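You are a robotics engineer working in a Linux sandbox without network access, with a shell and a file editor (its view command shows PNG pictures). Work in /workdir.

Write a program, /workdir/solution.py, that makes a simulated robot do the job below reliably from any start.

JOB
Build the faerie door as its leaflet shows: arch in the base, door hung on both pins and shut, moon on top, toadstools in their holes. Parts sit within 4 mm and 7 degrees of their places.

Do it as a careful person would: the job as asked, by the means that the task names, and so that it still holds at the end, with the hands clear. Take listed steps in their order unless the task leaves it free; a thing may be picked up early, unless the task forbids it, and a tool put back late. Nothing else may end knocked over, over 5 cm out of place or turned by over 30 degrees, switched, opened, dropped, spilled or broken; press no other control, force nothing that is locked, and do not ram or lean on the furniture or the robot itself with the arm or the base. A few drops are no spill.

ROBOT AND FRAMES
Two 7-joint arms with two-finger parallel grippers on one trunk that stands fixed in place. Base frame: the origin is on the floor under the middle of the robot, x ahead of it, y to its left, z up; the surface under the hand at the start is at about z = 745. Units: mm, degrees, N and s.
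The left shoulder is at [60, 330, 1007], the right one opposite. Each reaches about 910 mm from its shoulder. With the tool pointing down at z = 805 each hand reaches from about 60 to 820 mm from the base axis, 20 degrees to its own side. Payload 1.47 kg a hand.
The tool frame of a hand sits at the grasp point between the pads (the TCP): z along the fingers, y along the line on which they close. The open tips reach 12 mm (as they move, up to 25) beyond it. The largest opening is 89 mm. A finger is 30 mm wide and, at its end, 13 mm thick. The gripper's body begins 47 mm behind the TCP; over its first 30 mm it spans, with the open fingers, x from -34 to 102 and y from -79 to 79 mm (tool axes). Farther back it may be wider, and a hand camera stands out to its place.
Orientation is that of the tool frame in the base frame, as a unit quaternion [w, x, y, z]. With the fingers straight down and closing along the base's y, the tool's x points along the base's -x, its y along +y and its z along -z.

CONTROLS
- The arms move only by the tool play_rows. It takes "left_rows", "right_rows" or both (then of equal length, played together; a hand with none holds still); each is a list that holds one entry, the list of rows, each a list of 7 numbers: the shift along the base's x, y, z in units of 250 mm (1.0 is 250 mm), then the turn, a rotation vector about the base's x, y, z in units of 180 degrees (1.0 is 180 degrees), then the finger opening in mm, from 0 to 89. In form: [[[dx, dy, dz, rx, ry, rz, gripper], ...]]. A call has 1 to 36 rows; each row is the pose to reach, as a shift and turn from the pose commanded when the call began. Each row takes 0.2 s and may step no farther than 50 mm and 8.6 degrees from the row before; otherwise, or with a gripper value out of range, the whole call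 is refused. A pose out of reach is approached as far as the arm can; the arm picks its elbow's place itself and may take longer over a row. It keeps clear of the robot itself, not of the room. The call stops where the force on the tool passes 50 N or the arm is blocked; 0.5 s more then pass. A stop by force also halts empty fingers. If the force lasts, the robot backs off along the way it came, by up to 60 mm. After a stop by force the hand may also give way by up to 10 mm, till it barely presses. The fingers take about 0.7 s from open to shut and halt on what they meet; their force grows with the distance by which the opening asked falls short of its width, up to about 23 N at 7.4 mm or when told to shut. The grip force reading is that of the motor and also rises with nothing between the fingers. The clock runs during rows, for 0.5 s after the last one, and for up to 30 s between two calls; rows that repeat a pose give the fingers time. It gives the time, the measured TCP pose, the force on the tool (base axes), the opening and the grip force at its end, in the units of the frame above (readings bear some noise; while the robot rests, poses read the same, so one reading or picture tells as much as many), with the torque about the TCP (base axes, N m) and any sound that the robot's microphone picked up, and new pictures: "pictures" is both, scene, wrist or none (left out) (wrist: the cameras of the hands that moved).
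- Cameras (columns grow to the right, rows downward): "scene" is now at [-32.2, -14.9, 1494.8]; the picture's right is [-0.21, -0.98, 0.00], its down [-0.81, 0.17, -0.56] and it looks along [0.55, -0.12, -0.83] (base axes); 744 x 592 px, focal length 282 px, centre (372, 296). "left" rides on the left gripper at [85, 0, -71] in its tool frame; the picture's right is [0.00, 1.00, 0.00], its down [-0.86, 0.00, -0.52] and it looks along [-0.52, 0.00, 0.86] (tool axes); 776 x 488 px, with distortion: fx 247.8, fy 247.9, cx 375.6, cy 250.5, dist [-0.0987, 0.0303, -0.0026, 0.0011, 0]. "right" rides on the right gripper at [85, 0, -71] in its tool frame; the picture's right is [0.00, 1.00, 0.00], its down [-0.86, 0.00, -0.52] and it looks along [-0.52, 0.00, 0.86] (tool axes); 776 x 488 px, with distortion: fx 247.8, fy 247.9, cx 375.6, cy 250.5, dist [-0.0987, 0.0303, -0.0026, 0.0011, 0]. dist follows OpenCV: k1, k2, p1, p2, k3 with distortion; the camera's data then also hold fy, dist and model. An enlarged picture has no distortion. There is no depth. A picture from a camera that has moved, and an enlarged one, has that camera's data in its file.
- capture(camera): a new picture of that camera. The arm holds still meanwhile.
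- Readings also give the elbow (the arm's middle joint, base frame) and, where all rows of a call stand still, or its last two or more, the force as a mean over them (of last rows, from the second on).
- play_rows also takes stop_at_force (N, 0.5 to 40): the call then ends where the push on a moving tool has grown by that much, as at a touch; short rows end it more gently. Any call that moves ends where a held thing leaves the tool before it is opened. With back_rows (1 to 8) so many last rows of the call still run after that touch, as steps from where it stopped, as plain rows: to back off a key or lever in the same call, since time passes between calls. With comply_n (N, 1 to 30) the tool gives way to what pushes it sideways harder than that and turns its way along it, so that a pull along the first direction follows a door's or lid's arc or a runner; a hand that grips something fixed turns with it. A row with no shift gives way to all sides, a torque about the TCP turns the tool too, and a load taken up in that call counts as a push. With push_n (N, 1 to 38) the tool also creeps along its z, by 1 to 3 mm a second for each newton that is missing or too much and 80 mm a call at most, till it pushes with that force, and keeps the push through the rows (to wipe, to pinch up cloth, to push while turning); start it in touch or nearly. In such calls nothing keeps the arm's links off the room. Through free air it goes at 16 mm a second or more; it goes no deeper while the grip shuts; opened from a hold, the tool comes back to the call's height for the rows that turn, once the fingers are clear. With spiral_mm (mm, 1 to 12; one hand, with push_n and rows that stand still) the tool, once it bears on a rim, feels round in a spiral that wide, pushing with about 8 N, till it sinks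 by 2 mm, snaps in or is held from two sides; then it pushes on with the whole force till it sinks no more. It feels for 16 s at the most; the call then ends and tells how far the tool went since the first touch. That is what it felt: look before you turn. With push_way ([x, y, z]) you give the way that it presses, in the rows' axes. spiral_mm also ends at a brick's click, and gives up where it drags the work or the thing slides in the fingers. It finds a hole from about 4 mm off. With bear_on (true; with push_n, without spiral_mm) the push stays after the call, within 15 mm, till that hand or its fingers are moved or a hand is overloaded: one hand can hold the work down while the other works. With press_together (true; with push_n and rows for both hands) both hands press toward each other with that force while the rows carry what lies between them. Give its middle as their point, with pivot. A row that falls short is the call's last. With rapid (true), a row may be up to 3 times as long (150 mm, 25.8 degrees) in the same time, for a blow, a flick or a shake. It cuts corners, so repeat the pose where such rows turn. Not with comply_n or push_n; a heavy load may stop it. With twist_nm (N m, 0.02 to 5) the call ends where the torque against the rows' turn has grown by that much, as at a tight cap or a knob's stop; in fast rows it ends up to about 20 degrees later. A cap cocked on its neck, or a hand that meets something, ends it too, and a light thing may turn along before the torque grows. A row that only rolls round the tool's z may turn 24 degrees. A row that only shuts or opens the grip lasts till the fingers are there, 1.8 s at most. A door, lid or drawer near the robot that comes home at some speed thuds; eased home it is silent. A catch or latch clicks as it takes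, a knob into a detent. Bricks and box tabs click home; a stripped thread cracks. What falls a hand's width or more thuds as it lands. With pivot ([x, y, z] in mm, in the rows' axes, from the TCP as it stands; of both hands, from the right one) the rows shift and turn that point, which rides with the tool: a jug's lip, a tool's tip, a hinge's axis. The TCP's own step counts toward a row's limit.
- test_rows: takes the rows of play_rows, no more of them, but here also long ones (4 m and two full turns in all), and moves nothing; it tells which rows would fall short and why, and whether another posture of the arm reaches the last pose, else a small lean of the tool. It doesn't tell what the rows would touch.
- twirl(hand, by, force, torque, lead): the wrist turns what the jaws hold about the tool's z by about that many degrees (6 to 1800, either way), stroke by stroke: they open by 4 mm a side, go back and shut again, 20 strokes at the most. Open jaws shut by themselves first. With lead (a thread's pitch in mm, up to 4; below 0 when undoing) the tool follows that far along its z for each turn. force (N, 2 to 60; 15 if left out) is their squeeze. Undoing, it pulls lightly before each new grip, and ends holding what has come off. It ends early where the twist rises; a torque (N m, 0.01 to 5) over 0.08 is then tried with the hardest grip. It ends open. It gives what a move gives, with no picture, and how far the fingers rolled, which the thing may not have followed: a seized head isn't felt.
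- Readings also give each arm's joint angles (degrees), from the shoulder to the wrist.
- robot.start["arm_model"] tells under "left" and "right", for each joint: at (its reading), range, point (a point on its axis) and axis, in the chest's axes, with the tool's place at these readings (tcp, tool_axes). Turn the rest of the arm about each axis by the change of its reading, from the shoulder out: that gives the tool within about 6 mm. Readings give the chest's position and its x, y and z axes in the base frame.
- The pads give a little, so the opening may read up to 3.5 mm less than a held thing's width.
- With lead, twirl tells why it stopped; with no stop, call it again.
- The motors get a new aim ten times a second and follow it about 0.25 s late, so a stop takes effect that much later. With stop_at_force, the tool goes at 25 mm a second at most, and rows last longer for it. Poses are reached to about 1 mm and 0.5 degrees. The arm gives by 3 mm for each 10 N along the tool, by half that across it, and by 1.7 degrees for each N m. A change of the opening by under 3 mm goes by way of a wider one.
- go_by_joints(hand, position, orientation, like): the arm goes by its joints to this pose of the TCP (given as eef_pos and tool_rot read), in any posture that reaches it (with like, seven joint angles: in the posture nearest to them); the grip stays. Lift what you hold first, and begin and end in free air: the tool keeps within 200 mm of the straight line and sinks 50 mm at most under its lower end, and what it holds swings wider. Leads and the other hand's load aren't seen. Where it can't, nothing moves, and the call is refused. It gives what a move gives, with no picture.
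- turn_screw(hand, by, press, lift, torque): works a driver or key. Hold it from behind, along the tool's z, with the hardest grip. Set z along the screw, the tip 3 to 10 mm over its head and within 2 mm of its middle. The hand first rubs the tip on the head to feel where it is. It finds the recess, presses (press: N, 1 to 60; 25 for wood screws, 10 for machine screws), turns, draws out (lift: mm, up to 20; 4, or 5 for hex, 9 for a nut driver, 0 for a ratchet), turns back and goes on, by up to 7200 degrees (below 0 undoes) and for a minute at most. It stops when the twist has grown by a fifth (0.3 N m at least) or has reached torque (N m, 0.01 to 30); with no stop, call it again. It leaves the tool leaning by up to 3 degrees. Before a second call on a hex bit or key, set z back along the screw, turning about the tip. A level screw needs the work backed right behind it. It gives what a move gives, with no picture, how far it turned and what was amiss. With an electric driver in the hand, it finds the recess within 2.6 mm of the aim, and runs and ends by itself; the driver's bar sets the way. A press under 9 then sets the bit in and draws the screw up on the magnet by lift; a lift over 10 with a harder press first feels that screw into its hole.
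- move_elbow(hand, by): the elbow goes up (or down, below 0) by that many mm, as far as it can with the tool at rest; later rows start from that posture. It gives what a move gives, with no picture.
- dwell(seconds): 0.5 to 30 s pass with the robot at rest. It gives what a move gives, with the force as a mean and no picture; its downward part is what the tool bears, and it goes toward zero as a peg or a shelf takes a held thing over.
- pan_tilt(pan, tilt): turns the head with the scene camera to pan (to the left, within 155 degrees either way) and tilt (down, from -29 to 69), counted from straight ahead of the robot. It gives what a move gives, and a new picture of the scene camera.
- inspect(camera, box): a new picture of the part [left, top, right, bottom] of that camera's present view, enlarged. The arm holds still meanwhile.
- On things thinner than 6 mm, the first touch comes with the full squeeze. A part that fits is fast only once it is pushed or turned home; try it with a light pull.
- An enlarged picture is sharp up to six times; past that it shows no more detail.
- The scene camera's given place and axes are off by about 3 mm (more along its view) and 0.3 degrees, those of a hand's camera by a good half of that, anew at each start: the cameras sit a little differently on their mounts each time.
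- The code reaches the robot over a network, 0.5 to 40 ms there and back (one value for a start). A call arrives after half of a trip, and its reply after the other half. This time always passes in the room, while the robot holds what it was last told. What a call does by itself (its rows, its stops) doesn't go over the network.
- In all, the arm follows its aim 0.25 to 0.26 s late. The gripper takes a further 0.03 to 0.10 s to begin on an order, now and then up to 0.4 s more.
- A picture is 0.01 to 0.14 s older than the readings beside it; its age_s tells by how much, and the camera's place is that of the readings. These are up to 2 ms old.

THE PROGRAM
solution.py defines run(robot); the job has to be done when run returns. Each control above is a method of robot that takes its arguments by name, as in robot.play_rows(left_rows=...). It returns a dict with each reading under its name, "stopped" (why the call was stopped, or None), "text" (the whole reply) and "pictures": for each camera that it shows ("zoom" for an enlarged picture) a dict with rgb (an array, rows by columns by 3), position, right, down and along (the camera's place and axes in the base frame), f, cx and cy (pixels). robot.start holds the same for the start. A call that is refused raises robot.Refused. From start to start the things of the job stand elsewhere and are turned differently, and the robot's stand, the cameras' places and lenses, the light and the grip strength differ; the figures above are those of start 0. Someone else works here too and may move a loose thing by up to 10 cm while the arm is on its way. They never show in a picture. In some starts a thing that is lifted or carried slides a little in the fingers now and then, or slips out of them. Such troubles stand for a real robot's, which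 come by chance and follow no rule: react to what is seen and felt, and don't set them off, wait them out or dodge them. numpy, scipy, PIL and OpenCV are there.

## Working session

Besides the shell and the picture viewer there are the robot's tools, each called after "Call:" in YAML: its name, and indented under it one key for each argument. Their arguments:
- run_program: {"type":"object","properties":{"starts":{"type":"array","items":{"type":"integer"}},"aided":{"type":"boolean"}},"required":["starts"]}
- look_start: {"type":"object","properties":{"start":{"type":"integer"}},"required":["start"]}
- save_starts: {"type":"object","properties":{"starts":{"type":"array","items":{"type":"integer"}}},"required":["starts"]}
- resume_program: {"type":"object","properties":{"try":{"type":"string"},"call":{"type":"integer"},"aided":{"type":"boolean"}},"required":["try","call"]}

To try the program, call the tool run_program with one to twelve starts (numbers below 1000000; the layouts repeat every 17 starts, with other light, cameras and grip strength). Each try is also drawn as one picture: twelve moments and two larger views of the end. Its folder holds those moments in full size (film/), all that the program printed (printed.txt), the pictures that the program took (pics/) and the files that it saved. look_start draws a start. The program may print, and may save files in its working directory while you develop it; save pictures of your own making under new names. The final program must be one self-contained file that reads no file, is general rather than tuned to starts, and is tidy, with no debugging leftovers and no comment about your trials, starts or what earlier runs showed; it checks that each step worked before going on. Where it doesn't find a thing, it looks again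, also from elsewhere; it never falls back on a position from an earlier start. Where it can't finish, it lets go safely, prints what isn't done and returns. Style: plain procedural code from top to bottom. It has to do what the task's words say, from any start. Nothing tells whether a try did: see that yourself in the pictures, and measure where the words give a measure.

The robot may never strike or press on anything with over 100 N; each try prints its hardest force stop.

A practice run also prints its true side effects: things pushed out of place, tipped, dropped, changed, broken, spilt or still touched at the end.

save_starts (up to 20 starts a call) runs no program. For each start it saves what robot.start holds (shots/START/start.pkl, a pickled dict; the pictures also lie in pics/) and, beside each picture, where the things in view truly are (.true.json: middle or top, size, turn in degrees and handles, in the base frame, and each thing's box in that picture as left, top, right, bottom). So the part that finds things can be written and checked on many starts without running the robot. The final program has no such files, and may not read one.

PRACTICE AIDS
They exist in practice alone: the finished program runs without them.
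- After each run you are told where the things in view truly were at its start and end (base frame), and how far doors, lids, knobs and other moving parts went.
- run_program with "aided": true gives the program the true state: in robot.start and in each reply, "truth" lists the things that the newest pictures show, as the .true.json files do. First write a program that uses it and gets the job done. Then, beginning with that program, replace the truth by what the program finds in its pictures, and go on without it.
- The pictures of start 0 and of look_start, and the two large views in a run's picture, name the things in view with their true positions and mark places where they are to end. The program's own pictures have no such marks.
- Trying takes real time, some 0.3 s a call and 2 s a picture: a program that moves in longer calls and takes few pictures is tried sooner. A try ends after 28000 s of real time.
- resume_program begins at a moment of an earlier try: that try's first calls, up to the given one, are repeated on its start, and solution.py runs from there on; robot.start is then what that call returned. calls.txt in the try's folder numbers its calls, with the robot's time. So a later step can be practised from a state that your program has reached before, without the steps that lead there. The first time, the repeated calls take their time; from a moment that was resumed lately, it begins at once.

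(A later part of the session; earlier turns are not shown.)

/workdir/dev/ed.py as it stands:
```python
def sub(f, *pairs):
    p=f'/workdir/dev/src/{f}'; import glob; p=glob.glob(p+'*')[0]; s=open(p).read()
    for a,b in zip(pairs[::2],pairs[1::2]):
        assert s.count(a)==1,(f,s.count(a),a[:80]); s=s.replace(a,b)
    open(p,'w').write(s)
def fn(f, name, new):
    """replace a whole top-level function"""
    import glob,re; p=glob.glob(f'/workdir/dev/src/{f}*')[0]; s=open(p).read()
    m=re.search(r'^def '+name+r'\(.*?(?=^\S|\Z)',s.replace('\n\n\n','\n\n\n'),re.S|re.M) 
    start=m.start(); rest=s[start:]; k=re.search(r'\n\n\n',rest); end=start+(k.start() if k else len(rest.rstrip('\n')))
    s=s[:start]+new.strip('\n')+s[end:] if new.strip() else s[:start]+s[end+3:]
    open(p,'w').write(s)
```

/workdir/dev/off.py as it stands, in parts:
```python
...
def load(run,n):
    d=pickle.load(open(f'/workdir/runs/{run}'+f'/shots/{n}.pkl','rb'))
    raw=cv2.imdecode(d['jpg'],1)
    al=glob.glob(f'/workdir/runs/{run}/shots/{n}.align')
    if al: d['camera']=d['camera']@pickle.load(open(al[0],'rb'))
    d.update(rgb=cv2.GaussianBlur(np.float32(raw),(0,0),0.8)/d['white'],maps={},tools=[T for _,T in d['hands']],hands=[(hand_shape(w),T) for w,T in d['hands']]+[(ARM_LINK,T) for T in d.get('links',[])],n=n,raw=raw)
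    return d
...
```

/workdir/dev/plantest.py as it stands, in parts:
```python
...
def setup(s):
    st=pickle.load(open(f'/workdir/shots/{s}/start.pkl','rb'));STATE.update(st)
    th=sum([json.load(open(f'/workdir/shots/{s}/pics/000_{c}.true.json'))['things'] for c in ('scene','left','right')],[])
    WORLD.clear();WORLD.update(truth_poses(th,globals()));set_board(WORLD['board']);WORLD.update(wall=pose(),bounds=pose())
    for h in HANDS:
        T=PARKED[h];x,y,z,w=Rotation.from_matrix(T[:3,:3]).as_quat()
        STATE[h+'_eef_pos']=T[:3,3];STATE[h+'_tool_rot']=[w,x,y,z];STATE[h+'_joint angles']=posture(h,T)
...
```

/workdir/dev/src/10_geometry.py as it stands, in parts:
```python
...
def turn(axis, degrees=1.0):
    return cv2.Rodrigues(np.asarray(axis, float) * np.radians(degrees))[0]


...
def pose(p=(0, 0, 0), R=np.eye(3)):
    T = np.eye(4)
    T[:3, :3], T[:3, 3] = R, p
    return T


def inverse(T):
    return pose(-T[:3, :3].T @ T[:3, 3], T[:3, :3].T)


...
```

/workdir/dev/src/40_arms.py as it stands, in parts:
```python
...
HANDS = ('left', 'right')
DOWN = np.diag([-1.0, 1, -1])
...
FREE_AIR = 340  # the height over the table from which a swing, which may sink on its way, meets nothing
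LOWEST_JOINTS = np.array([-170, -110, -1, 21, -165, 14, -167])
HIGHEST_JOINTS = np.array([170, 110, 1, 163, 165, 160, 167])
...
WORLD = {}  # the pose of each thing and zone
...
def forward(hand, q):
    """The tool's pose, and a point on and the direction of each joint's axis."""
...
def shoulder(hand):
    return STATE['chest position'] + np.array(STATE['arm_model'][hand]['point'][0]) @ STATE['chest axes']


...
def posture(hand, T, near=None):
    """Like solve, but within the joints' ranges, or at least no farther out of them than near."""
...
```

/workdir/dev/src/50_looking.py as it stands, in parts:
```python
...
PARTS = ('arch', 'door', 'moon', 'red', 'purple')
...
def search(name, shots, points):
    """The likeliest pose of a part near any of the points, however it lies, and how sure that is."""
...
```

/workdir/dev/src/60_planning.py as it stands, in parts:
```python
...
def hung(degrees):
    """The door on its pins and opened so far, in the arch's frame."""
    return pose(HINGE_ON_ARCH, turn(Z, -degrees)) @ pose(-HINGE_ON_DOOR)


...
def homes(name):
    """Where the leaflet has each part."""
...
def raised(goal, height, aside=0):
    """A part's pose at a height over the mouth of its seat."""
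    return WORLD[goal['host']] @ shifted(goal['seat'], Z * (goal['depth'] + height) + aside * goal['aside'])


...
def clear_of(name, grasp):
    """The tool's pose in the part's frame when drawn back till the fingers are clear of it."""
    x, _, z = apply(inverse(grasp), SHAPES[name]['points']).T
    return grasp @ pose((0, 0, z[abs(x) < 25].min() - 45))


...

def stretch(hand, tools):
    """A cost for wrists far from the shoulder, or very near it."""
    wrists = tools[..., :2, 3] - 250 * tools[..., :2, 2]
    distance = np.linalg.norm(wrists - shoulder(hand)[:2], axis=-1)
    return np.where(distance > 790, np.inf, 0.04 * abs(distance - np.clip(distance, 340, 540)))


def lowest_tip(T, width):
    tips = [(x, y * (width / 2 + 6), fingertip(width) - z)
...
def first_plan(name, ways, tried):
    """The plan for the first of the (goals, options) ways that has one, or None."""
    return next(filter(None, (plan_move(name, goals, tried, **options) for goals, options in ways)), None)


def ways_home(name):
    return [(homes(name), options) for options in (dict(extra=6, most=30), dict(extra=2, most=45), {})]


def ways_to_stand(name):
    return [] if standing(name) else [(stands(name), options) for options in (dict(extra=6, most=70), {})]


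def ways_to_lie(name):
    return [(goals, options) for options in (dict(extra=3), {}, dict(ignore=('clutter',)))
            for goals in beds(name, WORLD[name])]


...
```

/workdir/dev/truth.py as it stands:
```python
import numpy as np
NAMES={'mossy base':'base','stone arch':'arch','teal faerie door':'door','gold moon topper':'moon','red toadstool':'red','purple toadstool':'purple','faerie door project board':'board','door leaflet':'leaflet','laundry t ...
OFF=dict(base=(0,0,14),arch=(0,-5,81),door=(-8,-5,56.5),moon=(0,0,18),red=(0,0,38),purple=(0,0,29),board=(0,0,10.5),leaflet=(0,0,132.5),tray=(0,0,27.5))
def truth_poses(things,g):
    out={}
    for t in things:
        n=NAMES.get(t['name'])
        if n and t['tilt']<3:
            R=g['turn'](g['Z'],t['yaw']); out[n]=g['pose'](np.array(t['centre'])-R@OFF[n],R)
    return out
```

```bash
cd /workdir; grep -n '' runs/053_start183/log.txt | awk -F: '$1>=400 && $1<=566' | grep -v 'sure 0\.[012]' | cut -c1-250 | tail -75; grep -n 'purple' runs/053_start183/log.txt | head -8 | cut -c1-200
```

```text
426:229  498s  fit_part moon 
427:229  498s   locate moon 
428:230  500s    play r 8 <513.6,-175.5,1083.1 yaw0.1 z(-0.260,0.002,-0.97)> e [ 1.8  0.5 -1.2] 0.0 F [ 0.4 -0.3 -0.1] w 88.7 q [ 17  14  -1  79   4 102  17]   
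429:233  504s    play l 19 <620.7,108.7,867.3 yaw90.0 z(-0.000,-0.259,-0.97)> e [-1.1 -0.3  0.8] 0.4 F [ 0.1 -0.3 -0.7] w 88.7 q [21 28 -4 98 21 51 94]   
430:235  508s    play l 23 <607.8,103.2,867.0 yaw-30.0 z(0.000,0.000,-1.00)> e [ 1.   0.5 -0.2] 0.3 F [0.  1.  0.3] w 88.7 q [14 30 11 94 -6 57 -4]   
431:236  510s    measure moon [#95,#96] <620.2,95.2,746.3 yaw90.0 z(-0.007,0.034,1.00)> sure 0.63 moved [0.9 2.5] 
432:236  510s    measure moon [#95,#96] <620.2,95.3,746.3 yaw90.0 z(-0.007,0.034,1.00)> sure 0.63 moved [ 8.7 18.1] 
433:236  510s    measure moon [#95,#96] <620.4,94.9,745.9 yaw90.7 z(-0.018,0.059,1.00)> sure 0.62 moved [ 7.5 12.7] 
434:236  510s    measure moon [#95,#96] <620.1,107.8,746.9 yaw90.2 z(-0.004,-0.372,0.93)> sure 0.42 moved [ 5.3 10.4] 
435:236  510s    measure moon [#95,#96] <620.5,89.3,745.7 yaw92.6 z(-0.043,0.274,0.96)> sure 0.51 moved [10.6 16.6] 
436:236  510s   locate -> True
437:236  511s    plan_move moon -> [left,grasp(2, 0, 0)c6<0.0,0.0,35.6 yaw90.0 z(0.000,0.000,-1.00)>,goal(arch<0.0,0.0,153.0 yaw0.0 z(0.000,0.000,1.00)>)] (1.2s)
438:236  511s   next_move moon -> [moon,left,grasp(2, 0, 0)c6<0.0,0.0,35.6 yaw90.0 z(0.000,0.000,-1.00)>,goal(arch<0.0,0.0,153.0 yaw0.0 z(0.000,0.000,1.00)>)] (1.2s)
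439:236  511s   take left moon grasp(2, 0, 0)c6<0.0,0.0,35.6 yaw90.0 z(0.000,0.000,-1.00)> 
440:237  514s    play l 27 <619.7,98.0,827.5 yaw180.0 z(0.007,-0.034,-1.00)> e [-1.2 -0.4  0.9] 0.3 F [-0.2 -0.2  0.4] w 54.1 q [  -7   40   37   93  -26   55 -142]   
441:238  515s    measure moon [#97] <621.2,95.0,746.3 yaw89.6 z(-0.007,0.034,1.00)> sure 0.65 moved [0.9 0.4] 
442:239  516s    play l 1 <620.6,97.4,817.5 yaw179.6 z(0.007,-0.034,-1.00)> e [ 0.9 -0.3  0.2] 0.2 F [0.  0.1 0.1] w 54.1 q [  -7   41   36   93  -26   54 -142]   
443:240  516s    play l 1 <620.6,97.4,817.5 yaw179.6 z(0.007,-0.034,-1.00)> e [ 0.6 -0.1 -1. ] 0.2 F [-0.2  0.4  0.3] w 54.1 q [  -7   41   36   93  -26   54 -142]   
444:241  517s    play l 1 <620.6,97.4,817.5 yaw179.6 z(0.007,-0.034,-1.00)> e [-0.7  1.   0. ] 0.6 F [-0.9 -0.1 -0.7] w 54.1 q [  -7   41   36   93  -27   54 -142]   
445:242  518s    play l 9 <620.9,96.2,781.9 yaw179.6 z(0.007,-0.034,-1.00)> e [-0.2 -0.1  0.4] 0.2 F [-0.8  0.6  0.7] w 54.1 q [  -6   44   35   93  -28   50 -141] 4  
446:243  519s    play l 6 <620.7,96.1,782.3 yaw179.7 z(0.004,-0.036,-1.00)> e [-0.1  0.1  0. ] 0.0 F [ 0.1  0.6 -0.2] w 39.5 q [  -6   44   35   93  -28   50 -141]   
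447:244  522s    play l 11 <620.6,96.2,807.3 yaw179.7 z(0.004,-0.036,-1.00)> e [-0.1 -0.2 -1.2] 0.0 F [ 0.3  0.2 -0.1] w 39.5 q [  -6   42   36   93  -27   53 -142]   
448:244  522s   put left goal(arch<0.0,0.0,153.0 yaw0.0 z(0.000,0.000,1.00)>) 
449:247  524s    hold moon #98 [0.65, 0.52] shift [2.8 0.2 1. ] turn [-0.7  9.4  0.6] [0.47, 0.47, 0.51] 
450:249  539s    play l 47 <469.1,-191.1,988.1 yaw-108.2 z(0.067,0.154,-0.99)> e [0.9 1.  0.7] 0.5 F [0.4 0.  0. ] w 39.5 q [ 50  59  20  24 -25 103 -51] 3  
451:250  541s    play l 4 <469.1,-191.1,988.1 yaw-108.2 z(0.067,0.154,-0.99)> e [-1.3  1.3 -0.5] 0.2 F [ 0.1 -0.3  0.4] w 39.5 q [ 52  61  19  19 -25 106 -52]   
452:251  542s    measure arch [#101] <471.5,-186.4,767.6 yaw161.0 z(-0.001,-0.000,1.00)> sure 0.68 moved [0.6 0.3] 
453:251  542s    measure arch [#101] <471.5,-186.4,767.6 yaw161.0 z(-0.001,-0.000,1.00)> sure 0.68 moved [0.6 0.3] 
454:251  542s    line_up left goal(arch<0.0,0.0,153.0 yaw0.0 z(0.000,0.000,1.00)>) 
455:254  546s     hold moon #102 [0.87, 0.83] shift [-4.5  0.4  1.2] turn [-0.6 -9.9  0.2] [0.75, 0.32, 0.73, 0.73, 0.76] 
456:255  547s     play l 4 <470.5,-187.9,981.4 yaw-108.4 z(0.020,-0.016,-1.00)> e [ 1.3 -3.9  3.4] 2.9 F [ 0.  -0.2 -1. ] w 39.5 q [ 55  73  26  -3 -29 111 -56] 5  
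457:256  548s     play l 2 <470.5,-187.9,981.4 yaw-108.4 z(0.020,-0.016,-1.00)> e [ 2.7 -3.7  3.3] 2.4 F [-1.  -0.4 -1.2] w 39.5 q [ 54  73  26  -3 -29 110 -56] 5  
458:257  549s     play l 2 <470.5,-187.9,981.4 yaw-108.4 z(0.020,-0.016,-1.00)> e [ 2.3 -5.   3.4] 2.0 F [0.2 0.2 0. ] w 39.5 q [ 54  73  26  -3 -29 110 -56] 5  
459:260  552s     hold moon #105 [0.87, 0.82] shift [ 0.8  0.  -1.3] turn [-0.  -0.5  0.1] [0.75, 0.28, 0.74, 0.74] 
460:261  553s     play l 4 <470.9,-186.9,970.1 yaw-108.3 z(0.018,-0.024,-1.00)> e [ 2.4 -5.5 12.9] 2.6 F [-0.6 -0.3  1.2] w 39.5 q [ 54  73  26  -4 -29 110 -56] 5  
461:262  554s     play l 4 <470.9,-186.9,970.1 yaw-108.3 z(0.018,-0.024,-1.00)> e [ 3.2 -5.7 12.3] 2.5 F [ 0.4 -0.5  0.1] w 39.5 q [ 54  73  27  -3 -28 110 -56] 5  
462:263  555s     play l 4 <470.9,-186.9,970.1 yaw-108.3 z(0.018,-0.024,-1.00)> e [ 3.1 -6.8  9.9] 2.1 F [-0.7 -0.3 -0.7] w 39.5 q [ 54  74  30  -4 -32 110 -56] 5  
463:263  555s    lower left goal(arch<0.0,0.0,153.0 yaw0.0 z(0.000,0.000,1.00)>) False 
464:264  556s     play l 18 <470.9,-186.9,955.1 yaw-108.3 z(0.018,-0.024,-1.00)> e [ 4.4 -6.7 22.9] 2.0 F [-0.8  0.6  0.5] w 39.5 q [ 54  74  30  -4 -32 110 -56] 3  
465:265  557s     measure arch [#108] <471.3,-186.9,767.6 yaw160.9 z(0.000,0.002,1.00)> sure 0.64 moved [0.5 0.1] 
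466:265  557s     measure arch [#108] <471.3,-186.9,767.6 yaw160.9 z(0.000,0.002,1.00)> sure 0.64 moved [0.5 0.1] 
467:268  561s     hold moon #109 [0.86, 0.8] shift [0.  0.  0.1] turn [-0.   0.1  0. ] [0.73, 0.27, 0.73, 0.74] 
468:268  561s    lower -> False
469:269  563s    play l 8 <470.9,-186.9,980.2 yaw-108.3 z(0.018,-0.025,-1.00)> e [ 4.9 -6.3  1. ] 1.7 F [ 0.1 -0.6 -0.8] w 39.5 q [ 54  73  30  -4 -31 110 -56]   
470:269  563s    !! put the left arm did not get there (None)
471:269  563s   recover 
472:269  563s    put_down left 
473:269  563s     put left goal(board<0.1,100.2,9.0 yaw-120.0 z(0.000,0.000,1.00)>) 
474:272  567s      hold moon #112 [0.79, 0.47] shift [-3.7  0.3  5.1] turn [-0.2  0.3  0. ] [0.55, 0.21, 0.55, 0.55, 0.55] 
475:272  568s      route <475.8,-193.2,981.2 yaw-108.2 z(0.006,0.002,-1.00)> <534.3,-33.8,818.2 yaw-123.5 z(0.017,-0.025,-1.00)> None 0.2s
476:272  568s      route <475.8,-193.2,981.2 yaw-108.2 z(0.006,0.002,-1.00)> <534.3,-33.8,818.2 yaw-123.5 z(0.017,-0.025,-1.00)> None 0.2s
477:272  568s      !! put there is no clear path for the moon
478:274  572s     play l 65 <475.8,-193.2,787.5 yaw-108.2 z(0.006,0.002,-1.00)> e [  2.3  -2.2 177.9] 0.6 F [0.2 0.9 0.7] w 39.5 q [ 54  75  33  -4 -34 109 -56] 4 ose now lies on the row's line, as far along as the tool got 
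479:274  572s     let_go left 
480:275  573s      HEARD heard: thud
481:275  573s      play l 6 <478.1,-195.4,965.4 yaw-108.2 z(0.006,0.012,-1.00)> e [0. 0. 0.] 0.0 F [-0.3  0.   0.2] w 53.5 q [ 54  75  33  -4 -34 109 -56]   
482:276  574s      play l 8 <477.9,-195.9,1005.0 yaw-108.2 z(0.006,0.012,-1.00)> e [-0.5 -1.4  0.6] 0.0 F [0.3 0.2 0.4] w 53.5 q [ 48  64  34  13 -32 106 -52]   
483:276  574s     !! put_down there is no clear path for the moon
484:276  574s   locate moon 
485:277  575s    play l 7 <438.7,-171.8,1095.6 yaw-108.2 z(0.006,0.012,-1.00)> e [ 36.9 -24.5 -83.8] 0.0 F [-0.9 -0.1  0.3] w 53.5 q [ 48  62  28  15 -26 105 -53]   
486:278  576s    play l 5 <450.7,-176.2,1081.8 yaw-108.2 z(0.006,0.012,-1.00)> e [-0.6  0.9 -2.5] 0.4 F [-0.3 -0.6  0. ] w 53.5 q [ 46  51  28  24 -23 108 -51]   
487:281  581s    play r 15 <473.9,-200.6,1048.1 yaw-120.0 z(0.129,0.224,-0.97)> e [-1.  -1.1  0.7] 0.5 F [ 0.  -0.3 -0.2] w 88.7 q [ 20 -18  -7 125  10  62 129]   
488:284  586s    play r 39 <488.7,-184.5,1048.1 yaw30.0 z(-0.224,-0.129,-0.97)> e [-0.  0. -0.] 0.3 F [-1.   0.3  0.8] w 88.7 q [ 26   8  -7  92  -2  95 -11]   
489:285  587s    measure arch [#115,#116] <470.7,-187.9,767.7 yaw161.2 z(-0.000,0.002,1.00)> sure 0.73 moved [1.2 0.3] 
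490:285  587s    measure arch [#115,#116] <470.7,-187.9,767.7 yaw161.2 z(-0.000,0.002,1.00)> sure 0.73 moved [1.2 0.3] 
496:285  588s     measure moon [#115,#116] <449.4,-160.3,811.2 yaw-138.4 z(-0.273,0.262,-0.93)> sure 0.42 moved [3.9 3.2] 
500:285  588s     measure moon [#115,#116] <460.7,-151.6,806.2 yaw-131.5 z(-0.631,-0.078,-0.77)> sure 0.38 moved [5.8 7.1] 
527:285  588s     measure moon [#115,#116] <486.2,-289.3,877.7 yaw-120.6 z(0.825,-0.460,0.33)> sure 0.34 moved [22.6 15.6] 
531:285  588s     measure moon [#115,#116] <507.0,-324.8,856.9 yaw-128.7 z(-0.806,0.571,0.16)> sure 0.47 moved [15.6 35.7] 
532:285  588s     measure moon [#115,#116] <506.2,-328.2,851.5 yaw-135.6 z(-0.737,0.613,0.28)> sure 0.43 moved [13.3 32.4] 
533:285  589s     measure moon [#115,#116] <508.6,-322.0,860.6 yaw-128.5 z(-0.809,0.566,0.16)> sure 0.47 moved [17.7 37. ] 
534:285  589s     measure moon [#115,#116] <501.1,-333.5,847.0 yaw-161.5 z(-0.313,0.774,0.55)> sure 0.50 moved [12.9 19.8] 
538:285  589s     measure moon [#115,#116] <502.7,-301.2,867.5 yaw-164.2 z(-0.106,-0.159,-0.98)> sure 0.43 moved [ 3.9 16.6] 
540:285  589s     measure moon [#115,#116] <503.2,-300.3,868.0 yaw-163.8 z(-0.116,-0.168,-0.98)> sure 0.44 moved [10.9 26.8] 
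555:285  589s     measure moon [#115,#116] <434.2,-193.1,843.7 yaw98.6 z(0.632,0.760,0.15)> sure 0.33 moved [ 3.9 10.7] 
38: 40  103s   search purple -> [<364.7,-343.1,744.5 yaw-17.5 z(-0.005,-0.018,1.00)>,0.58] (0.7s)
212:120  280s     measure purple [#43,#44,#45,#46] <365.0,-341.9,744.2 yaw-17.6 z(-0.020,-0.027,1.00)> sure 0.54 moved [1.2 1. ] 
669:301  621s     measure purple [#119,#120,#121,#122] <365.0,-342.4,742.9 yaw-17.5 z(-0.005,-0.032,1.00)> sure 0.52 moved [1.4 0.9] 
749:311  647s    locate purple 
752:315  654s     measure purple [#127,#128] <364.7,-344.2,744.3 yaw-17.5 z(0.000,-0.000,1.00)> sure 0.75 moved [2.3 1.8] 
753:315  654s     measure purple [#127,#128] <364.2,-346.7,841.1 yaw-17.5 z(0.012,0.052,-1.00)> sure 0.55 moved [1.3 1.3] 
755:315  655s    plan_move purple -> [right,grasp(0, 0, 180)c0<0.0,0.0,56.0 yaw-90.0 z(0.000,0.000,-1.00)>,goal(board<170.0,-95.2,9.0 yaw-120.0 z(0.000,0.000,1.00)>)] (1.4s)
756:315  655s   next_move moon -> [purple,right,grasp(0, 0, 180)c0<0.0,0.0,56.0 yaw-90.0 z(0.000,0.000,-1.00)>,goal(board<170.0,-95.2,9.0 yaw-120.0 z(0.000,0.000,1.00)>)] (18.1s)
```

```bash
cd /workdir; cat dev/plantest.py | head -60; cat dev/ed.py; cat dev/judge.py
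```

```text
"""offline planner test: python3 dev/plantest.py layouts..."""
import sys,glob,pickle,json,time
sys.path.insert(0,'/workdir/dev')
exec(''.join(open(f).read() for f in sorted(glob.glob('/workdir/dev/src/[1-7]*.py'))))
from truth import *
np.set_printoptions(suppress=True,precision=1,linewidth=170)
def setup(s):
    st=pickle.load(open(f'/workdir/shots/{s}/start.pkl','rb'));STATE.update(st)
    th=sum([json.load(open(f'/workdir/shots/{s}/pics/000_{c}.true.json'))['things'] for c in ('scene','left','right')],[])
    WORLD.clear();WORLD.update(truth_poses(th,globals()));set_board(WORLD['board']);WORLD.update(wall=pose(),bounds=pose())
    for h in HANDS:
        T=PARKED[h];x,y,z,w=Rotation.from_matrix(T[:3,:3]).as_quat()
        STATE[h+'_eef_pos']=T[:3,3];STATE[h+'_tool_rot']=[w,x,y,z];STATE[h+'_joint angles']=posture(h,T)
def why(hand,T,opening,load=None,ignore=()):
    q=posture(hand,T)
    if q is None: return 'no posture'
    return q.round(),{n:round(room(hand,T,q,opening,load,ignore=[m for m in WORLD if m!=n]),1) for n in ['none']+list(WORLD) if n not in ignore and room(hand,T,q,opening,load,ignore=[m for m in WORLD if m!=n])<10}
if __name__=='__main__':
  for s in map(int,sys.argv[1:]):
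    setup(s);out=[]
    for n in PARTS:
        if n not in WORLD: out.append(n+' ?');continue
        t=time.time();p=choose_move(n,[])
        out.append(f"{n}:{p and (p[0][0],p[1]['kind'],round(p[1]['cost']),p[2]['host'])} {time.time()-t:.0f}s".replace("'",'').replace(' ',''))
        g=p[2] if p and p[2]['host']!='board' else homes(n)[0]
        WORLD[n]=raised(g,-g['depth']) if n!='door' else WORLD['arch']@hung(0)
    print(s,*out,flush=True)
def sub(f, *pairs):
    p=f'/workdir/dev/src/{f}'; import glob; p=glob.glob(p+'*')[0]; s=open(p).read()
    for a,b in zip(pairs[::2],pairs[1::2]):
        assert s.count(a)==1,(f,s.count(a),a[:80]); s=s.replace(a,b)
    open(p,'w').write(s)
def fn(f, name, new):
    """replace a whole top-level function"""
    import glob,re; p=glob.glob(f'/workdir/dev/src/{f}*')[0]; s=open(p).read()
    m=re.search(r'^def '+name+r'\(.*?(?=^\S|\Z)',s.replace('\n\n\n','\n\n\n'),re.S|re.M) 
    start=m.start(); rest=s[start:]; k=re.search(r'\n\n\n',rest); end=start+(k.start() if k else len(rest.rstrip('\n')))
    s=s[:start]+new.strip('\n')+s[end:] if new.strip() else s[:start]+s[end+3:]
    open(p,'w').write(s)
"""each input line: start, base x y yaw, arch x y z yaw, door x y z yaw, moon x y z yaw, red x y z, purple x y z"""
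import sys,numpy as np
P=dict(arch=(0,25.7,848),door=(-7.9,14.65,842),moon=(0,32,938),red=(68,-26,805),purple=(-73.9,-28,796))
for l in sys.stdin:
    v=[float(w) for w in l.split()]
    if not v: continue
    s,bx,by,a=v[:4];v=v[4:];c,si=np.cos(np.radians(a)),np.sin(np.radians(a));out=[];ok=True
    for n,(x,y,z) in P.items():
        p,v=v[:3],v[3:];d=np.linalg.norm(np.array(p)-(bx+c*x-si*y,by+si*x+c*y,z));t=0
        if n in('arch','door','moon'):
            m=180 if n=='moon' else 360;t=(v[0]-a+m/2)%m-m/2;v=v[1:]
        out.append(f'{n} {d:.1f}mm {t:+.0f}d');ok&=d<4 and abs(t)<7
    print(int(s),'OK ' if ok else 'BAD',' | '.join(out))
```

```bash
cd /workdir; cat > /tmp/g.py <<'E'
import sys; sys.argv=['x']
exec(open('/workdir/dev/plantest.py').read().split("if __name__")[0])
setup(1000)
for h in HANDS:
    print(h, shoulder(h))
    for q4 in (0,15,21,30,35,40,45,50,60,90,120,150,160):
        T,P,A=forward(h,np.array([0,30,0,q4,0,60,0.]))
        print(q4, P[1].round(), round(np.linalg.norm(P[5]-P[1])), round(np.linalg.norm(P[5]-shoulder(h))), (inverse(T)@np.r_[P[5],1])[:3].round())
    break
E
python3 /tmp/g.py; cat > /tmp/q4.py <<'E'
import re,glob,numpy as np
# lowest elbow angle at each take / lower
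rows=[]
for f in sorted(glob.glob('/workdir/runs/0[345]*_start*/log.txt')):
    ctx=None
    L=open(f).read().split('\n')
    for i,l in enumerate(L):
        m=re.search(r's +(take|lower) (\w+) (\S+)',l)
        if m: ctx=m.group(1),m.group(3)[:10]
        if re.search(r's +(locate|put|let_go|recover) ',l): ctx=None
        m=re.search(r' play .* q \[ *(-?\d+) +(-?\d+) +(-?\d+) +(-?\d+)',l)
        if m and ctx and int(m.group(4))<50: rows.append((f[14:26],ctx,int(m.group(4))))
seen={}
for f,c,q in rows: seen[f,c]=min(seen.get((f,c),999),q)
for k,v in seen.items(): print(k,v)
print(len(glob.glob('/workdir/runs/0[345]*_start*/log.txt')))
E
python3 /tmp/q4.py
```

```text
left [  59.9  330.  1006.9]
0 [  60.  330. 1007.] 636 636 [ -76.   -0. -247.]
15 [  60.  330. 1007.] 647 647 [ -76.   -0. -247.]
21 [  60.  330. 1007.] 649 649 [ -76.   -0. -247.]
30 [  60.  330. 1007.] 648 648 [ -76.   -0. -247.]
35 [  60.  330. 1007.] 645 645 [ -76.   -0. -247.]
40 [  60.  330. 1007.] 642 642 [ -76.   -0. -247.]
45 [  60.  330. 1007.] 637 637 [ -76.   -0. -247.]
50 [  60.  330. 1007.] 631 631 [ -76.   -0. -247.]
60 [  60.  330. 1007.] 615 615 [ -76.   -0. -247.]
90 [  60.  330. 1007.] 542 542 [ -76.   -0. -247.]
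120 [  60.  330. 1007.] 431 431 [ -76.   -0. -247.]
150 [  60.  330. 1007.] 293 293 [ -76.   -0. -247.]
160 [  60.  330. 1007.] 243 243 [ -76.   -0. -247.]
('030_start76/', ('take', 'arch')) 21
('030_start78/', ('take', 'arch')) 30
('030_start82/', ('lower', 'goal(arch<')) 44
('031_start91/', ('take', 'arch')) 36
('031_start93/', ('take', 'arch')) 24
('032_start95/', ('take', 'arch')) 18
('032_start99/', ('lower', 'goal(arch<')) 45
('037_start124', ('take', 'arch')) 44
('037_start125', ('take', 'arch')) 44
('037_start127', ('take', 'arch')) 23
('037_start129', ('take', 'arch')) 22
('038_start13/', ('take', 'moon')) 43
('039_start6/l', ('take', 'arch')) 41
('040_start11/', ('take', 'purple')) 44
('040_start6/l', ('take', 'arch')) 43
('041_start133', ('take', 'arch')) 43
('041_start141', ('take', 'arch')) 48
('041_start142', ('take', 'arch')) 43
('043_start144', ('take', 'arch')) 22
('043_start146', ('take', 'arch')) 30
('043_start150', ('take', 'arch')) 48
('044_start158', ('take', 'arch')) 45
('044_start159', ('take', 'arch')) 48
('044_start161', ('take', 'arch')) 22
('044_start163', ('take', 'arch')) 22
('050_start10/', ('take', 'arch')) 25
('050_start5/l', ('take', 'arch')) 41
('050_start8/l', ('take', 'arch')) 21
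('052_start174', ('take', 'door')) 24
('052_start175', ('take', 'arch')) 40
('052_start176', ('take', 'arch')) 45
('052_start178', ('take', 'arch')) 25
('053_start167', ('take', 'arch')) 43
('053_start180', ('take', 'arch')) 48
('053_start182', ('take', 'arch')) 48
('053_start183', ('lower', 'goal(arch<')) -4
('053_start185', ('take', 'red')) 43
129
```

```bash
cd /workdir; cat > /tmp/g.py <<'E'
import sys; sys.argv=['x']
exec(open('/workdir/dev/plantest.py').read().split("if __name__")[0])
setup(1000)
h='left'
for q in ([50,59,20,24,-25,103,-51],[54,73,26,-3,-29,111,-56],[-6,44,35,93,-28,50,-141]):
    T,P,A=forward(h,np.array(q,float))
    print(T[:3,3], T[:3,2], P[[1,3,5,6]].round().tolist(), np.linalg.norm(P[5]-P[1]))
T=pose((470.9,-186.9,970),turn(Z,-108-180)@DOWN)
for z in (955,970,990,1020):
    T[2,3]=z;print(z,posture(h,T))
for s in range(1000,1012):
    st=pickle.load(open(f'/workdir/shots/{s}/start.pkl','rb'));print(np.array(st['chest position']),end=' ')
E
python3 /tmp/g.py; grep -A9 'take . *.*arch' runs/044_start161/log.txt | cut -c1-200|head -12;  grep -A9 'take . *.*arch' runs/052_start178/log.txt | cut -c1-200|head -12
```

```text
[ 475.7 -187.9  987.7] [ 0.1  0.1 -1. ] [[60.0, 330.0, 1007.0], [224.0, 107.0, 1115.0], [417.0, -160.0, 1238.0], [466.0, -209.0, 1136.0]] 648.7234179670111
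[ 475.  -186.6  979.9] [ 0.  0. -1.] [[60.0, 330.0, 1007.0], [214.0, 79.0, 1047.0], [423.0, -138.0, 1228.0], [472.0, -193.0, 1130.0]] 632.3333562686338
[624.7  92.8 790.8] [ 0.  -0.1 -1. ] [[60.0, 330.0, 1007.0], [296.0, 325.0, 1188.0], [561.0, 153.0, 1034.0], [622.0, 100.0, 940.0]] 532.076313246931
955 [ 51.5  41.3   0.   60.   -0.   78.7 -56.5]
970 [ 51.5  41.5   0.   57.2  -0.   81.3 -56.5]
990 [ 51.5  42.5   0.   52.1  -0.   85.3 -56.5]
1020 [ 51.5  45.2   0.   42.7  -0.   92.1 -56.5]
[   0.     0.  1006.9] [  -0.1    0.1 1007. ] [  -0.2   -0.1 1007.1] [   0.1    0.  1007. ] [  -0.    -0.  1006.8] [  -0.1    0.1 1007. ] [   0.1   -0.1 1007. ] [  -0.1   -0.  1006.8] [  -0.    -0.  1006.9] [  -0.    -0.2 1007. ] [   0.2   -0.  1007. ] [  -0.1    0.1 1006.8]  46  113s   take right arch grasp(0, 0, 0)c5<0.0,0.0,141.7 yaw180.0 z(0.000,0.000,-1.00)> 
 47  114s    play l 7 <508.1,-8.1,1084.9 yaw-60.1 z(-0.131,0.225,-0.97)> e [ 43.2 -29.1 -84.7] 0.1 F [-0.3 -0.7 -0.4] w 88.5 q [ 37  58   9  22 -13 114 -21]   
 48  115s    play l 6 <495.7,-31.0,1090.2 yaw-60.1 z(-0.130,0.224,-0.97)> e [ 0.3 -0.8 -0.2] 0.1 F [ 0.2  0.3 -0.6] w 88.5 q [ 40  48   9  23 -12 123 -19]   
 51  120s    play r 13 <527.8,8.2,961.5 yaw90.5 z(-0.001,-0.003,-1.00)> e [ 0.2 -0.6  0.8] 0.3 F [-0.7 -0.8 -0.4] w 29.5 q [ 32  21   4  90  -2  69 -54]   
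 52  121s    measure arch [#16] <527.6,7.9,755.0 yaw-89.4 z(0.001,0.003,1.00)> sure 0.76 moved [0.3 0. ] 
 53  121s    play r 1 <527.8,8.5,951.5 yaw90.6 z(-0.001,-0.003,-1.00)> e [0.5 0.7 0.2] 0.3 F [ 0.1  0.1 -0.4] w 29.5 q [ 32  22   4  91  -2  68 -53]   
 54  122s    play r 1 <527.8,8.5,951.5 yaw90.6 z(-0.001,-0.003,-1.00)> e [-0.5 -1.  -0.4] 0.4 F [-1.1 -0.2  0.6] w 29.5 q [ 32  21   4  92  -2  67 -54]   
 55  122s    play r 1 <527.8,8.5,951.5 yaw90.6 z(-0.001,-0.003,-1.00)> e [-0.6  0.1 -0.4] 0.3 F [ 0.2 -1.3  0.3] w 29.5 q [ 32  22   4  91  -2  67 -54]   
 56  124s    play r 14 <527.8,8.3,896.7 yaw90.6 z(-0.001,-0.003,-1.00)> e [-0.1  1.   0. ] 0.3 F [ 0.   0.4 -0.2] w 29.5 q [ 32  25   4  96  -2  60 -53] 4  
 57  124s    play r 1 <527.8,8.3,896.7 yaw90.6 z(-0.001,-0.003,-1.00)> e [ 0.2 -0.3  0. ] 0.4 F [-0.4  0.3 -0.2] w 29.5 q [ 32  24   4  96  -2  60 -53] 4  
 46  132s   take right arch grasp(0, 0, 0)c5<0.0,0.0,141.7 yaw180.0 z(0.000,0.000,-1.00)> 
 47  133s    play l 7 <509.5,-7.9,1082.2 yaw-59.6 z(-0.131,0.226,-0.97)> e [ 43.4 -29.2 -85.8] 0.2 F [-1.5  0.1  0.2] w 89.0 q [ 37  56   9  25 -13 113 -20]   
 48  134s    play l 6 <504.7,-1.3,1086.4 yaw-59.7 z(-0.129,0.225,-0.97)> e [-0.6  0.3 -1.5] 0.0 F [-0.4 -0.9  0.2] w 89.0 q [ 33  36  13  47 -12 113 -18]   
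 51  139s    play r 12 <527.8,7.2,960.8 yaw90.5 z(-0.001,-0.000,-1.00)> e [ 0.5  0.3 -1. ] 0.5 F [0.4 0.6 0.7] w 29.4 q [ 33  21   4  91  -2  68 -53]   
 52  140s    measure arch [#16] <527.2,7.4,754.3 yaw-89.4 z(0.001,0.000,1.00)> sure 0.74 moved [0.5 0.1] 
 53  141s    play r 1 <527.3,7.5,950.8 yaw90.6 z(-0.001,-0.000,-1.00)> e [-0.7 -0.5  1. ] 0.4 F [-0.2  0.2  0.3] w 29.4 q [ 33  21   4  92  -1  67 -54]   
 54  141s    play r 1 <527.3,7.5,950.8 yaw90.6 z(-0.001,-0.000,-1.00)> e [ 0.4 -0.6 -0.7] 0.2 F [ 1.1  0.4 -0.5] w 29.4 q [ 33  21   4  92  -2  66 -54]   
 55  142s    play r 1 <527.3,7.5,950.8 yaw90.6 z(-0.001,-0.000,-1.00)> e [-0.1  0.5  0.1] 0.3 F [ 0.  -0.7 -0.3] w 29.4 q [ 33  21   4  92  -2  67 -54]   
 56  144s    play r 14 <527.3,7.5,896.0 yaw90.6 z(-0.001,-0.000,-1.00)> e [ 0.2 -0.3  0.5] 0.4 F [ 0.1 -0.7  0.2] w 29.4 q [ 32  24   4  97  -2  59 -54] 4  
 57  147s    play r 6 <527.5,7.2,896.5 yaw90.3 z(-0.006,0.003,-1.00)> e [-0.3  0.2 -0.2] 0.6 F [ 0.2 -0.1 -0.1] w 15.9 q [ 33  24   4  96  -2  60 -53]   
```

```bash
cd /workdir; cp -r dev/src dev/src_bak_053; cat > dev/plancmp.py <<'E'
import sys; args=sys.argv[1:]
src=open('/workdir/dev/plantest.py').read().split("if __name__")[0].replace('/workdir/dev/src/', '/workdir/dev/'+args[0]+'/')
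exec(src)
for s in map(int,args[1:]):
    setup(s);out=[]
    for n in PARTS:
        if n not in WORLD: out.append(n+' ?');continue
        for k in range(3):
            p=first_plan(n,ways_home(n)+ways_to_stand(n)+ways_to_lie(n),[])
            if not p: out.append(n+':None');break
            h,g,goal=p
            qa,qb=posture(h,WORLD[n]@clear_of(n,g['T'])),posture(h,raised(goal,22,1)@g['T'])
            out.append(f"{n[0]}:{h[0]}{g['kind'][:2]}{goal['host'][:2]}q{qa[3]:.0f},{qb[3]:.0f}".replace(' ',''))
            WORLD[n]=raised(goal,-goal['depth'])
            if goal['host']!='board':break
        g=p[2] if p and p[2]['host']!='board' else homes(n)[0]
        WORLD[n]=raised(g,-g['depth']) if n!='door' else WORLD['arch']@hung(0)
    print(s%17,*out,flush=True)
E
cat > /tmp/e.py <<'E'
exec(open('/workdir/dev/ed.py').read())
sub('40','-1, 21, -165','-1, 42, -165')
fn('60','stretch','''
def stretch(hand, tools):
    """A cost for wrists very near the shoulder or far from it, above all where the arm would be nearly straight."""
    way, axis = tools[..., :3, 3] - shoulder(hand), tools[..., :3, 2]
    distance = np.hypot((way * axis).sum(axis=-1) - 247, np.linalg.norm(np.cross(way, axis), axis=-1) - 76)
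    cost = 0.04 * abs(distance - np.clip(distance, 280, 480)) + 0.3 * np.maximum(distance - 590, 0)
    return np.where(distance > 660, np.inf, cost)
''')
E
python3 /tmp/e.py
(python3 dev/plancmp.py src_bak_053 $(seq 1003 1019) > /tmp/old.txt 2>&1 &) ; time python3 dev/plancmp.py src $(seq 1003 1019) > /tmp/new.txt 2>&1; sleep 10; paste -d'\n' /tmp/old.txt /tmp/new.txt
```

```text
0 a:r(0,0)baq99,134 d:r(0,0)arq121,143 m:r(2,0)arq123,129 r:r(0,0)baq154,129 p:r(0,0)baq137,157
0 a:r(0,0)baq99,134 d:r(0,0)arq121,143 m:r(2,0)arq123,129 r:r(0,0)baq154,129 p:r(0,0)baq137,157
1 a:l(0,0)baq113,90 d:l(0,0)arq138,110 m:r(2,0)arq161,113 r:r(0,0)baq111,140 p:r(0,0)baq145,129
1 a:l(0,0)baq113,90 d:l(0,0)arq138,110 m:r(2,0)arq161,113 r:r(0,0)baq111,140 p:r(0,0)baq145,129
2 a:r(0,0)baq97,120 d:r(0,0)arq122,136 m:r(2,0)arq90,115 r:r(0,-10)baq157,141 p:r(0,0)baq99,134
2 a:r(0,0)baq97,120 d:r(0,0)arq122,136 m:r(2,0)arq90,115 r:r(0,-10)baq157,141 p:r(0,0)baq99,134
3 a:r(0,0)baq81,123 d:r(0,0)arq107,106 m:r(1,0)arq159,118 r:r(0,0)baq142,119 p:r(0,0)baq132,112
3 a:r(0,0)baq81,123 d:r(0,0)arq107,106 m:r(1,0)arq159,118 r:r(0,0)baq142,119 p:r(0,0)baq132,112
4 a:l(0,0)baq111,81 d:l(0,0)arq137,77 m:l(2,0)arq130,75 r:r(0,0)baq136,87 p:r(0,0)baq145,119
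4 a:l(0,0)baq111,81 d:l(0,0)arq137,77 m:l(2,0)arq130,75 r:r(0,0)baq136,87 p:r(0,0)baq145,119
5 a:r(0,0)baq84,113 d:r(0,0)arq109,133 moon ? r:r(0,0)baq133,122 p:r(0,0)baq123,139
5 a:r(0,0)baq84,113 d:r(0,0)arq109,133 moon ? r:r(0,0)baq133,122 p:r(0,0)baq123,139
6 a:r(0,0)baq68,82 d:r(0,0)arq101,107 moon ? red ? p:r(0,0)baq159,108
6 a:r(0,0)baq68,82 d:r(0,0)arq101,107 moon ? red ? p:r(0,0)baq159,108
7 a:l(0,0)baq96,60 d:r(0,0)arq79,73 m:r(2,0)arq114,87 r:l(0,0)baq118,66 p:r(0,0)baq145,90
7 a:l(0,0)baq96,60 d:r(0,0)arq79,73 m:r(2,0)arq114,87 r:r(0,0)baq100,70 p:r(0,0)baq145,90
8 a:r(0,0)baq91,120 d:r(0,0)arq118,135 m:r(1,0)arq95,115 r:r(0,0)baq83,140 p:r(0,0)baq157,133
8 a:r(0,0)baq91,120 d:r(0,0)arq118,135 m:r(1,0)arq95,115 r:r(0,0)baq83,140 p:r(0,0)baq157,133
9 a:l(0,-20)baq106,84 d:l(0,0)arq129,46 m:r(2,0)arq127,60 r:r(0,0)baq97,71 p:r(0,0)baq152,105
9 a:l(0,-20)baq106,84 d:l(0,0)arq129,65 m:r(2,0)arq127,60 r:r(0,0)baq97,71 p:r(0,0)baq152,105
10 a:r(0,0)baq83,104 d:r(0,0)arq111,121 m:r(2,0)arq126,99 r:r(0,0)baq156,103 p:r(0,0)baq154,133
10 a:r(0,0)baq83,104 d:r(0,0)arq111,121 m:r(2,0)arq126,99 r:r(0,0)baq156,103 p:r(0,0)baq154,133
11 a:l(0,0)baq123,82 d:l(0,0)arq148,107 m:r(2,0)arq108,106 r:l(0,10)baq101,116 p:l(0,0)baq141,105
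11 a:l(0,0)baq123,82 d:l(0,0)arq148,107 m:r(2,0)arq108,106 r:l(0,10)baq101,116 p:l(0,0)baq141,105
12 a:r(0,0)baq70,121 d:r(0,0)arq101,126 m:r(2,0)arq118,116 r:r(0,0)baq158,145 p:r(0,0)baq141,119
12 a:r(0,0)baq70,121 d:r(0,0)arq101,126 m:r(2,0)arq118,116 r:r(0,0)baq158,145 p:r(0,0)baq141,119
13 a:r(0,0)baq73,127 d:r(0,0)arq100,113 m:r(2,0)arq50,122 r:r(0,0)baq139,135 p:r(0,-10)baq149,101
13 a:r(0,0)baq73,127 d:r(0,0)arq100,113 m:r(2,10)arq73,128 r:r(0,0)baq139,135 p:r(0,-10)baq149,101
14 a:r(0,0)baq84,107 d:r(0,0)arq109,122 m:r(2,0)arq158,102 r:r(0,0)baq112,103 p:r(0,0)baq124,135
14 a:r(0,0)baq84,107 d:r(0,0)arq109,122 m:r(2,0)arq158,102 r:r(0,0)baq112,103 p:r(0,0)baq124,135
15 a:l(0,0)baq114,81 d:r(0,0)arq104,105 m:r(2,0)arq136,107 red ? p:l(0,0)baq112,96
15 a:r(0,0)baq78,112 d:r(0,0)arq104,105 m:r(2,0)arq136,107 red ? p:l(0,0)baq112,96
16 a:r(0,0)baq82,110 d:r(0,0)arq107,97 m:r(2,-10)arq160,100 r:r(0,0)baq143,125 p:l(0,0)baq81,82
16 a:r(0,0)baq82,110 d:r(0,0)arq107,97 m:r(2,-10)arq160,100 r:r(0,0)baq143,125 p:l(0,0)baq81,82
real	1m21.303s
user	1m19.414s
sys	0m1.539s
```

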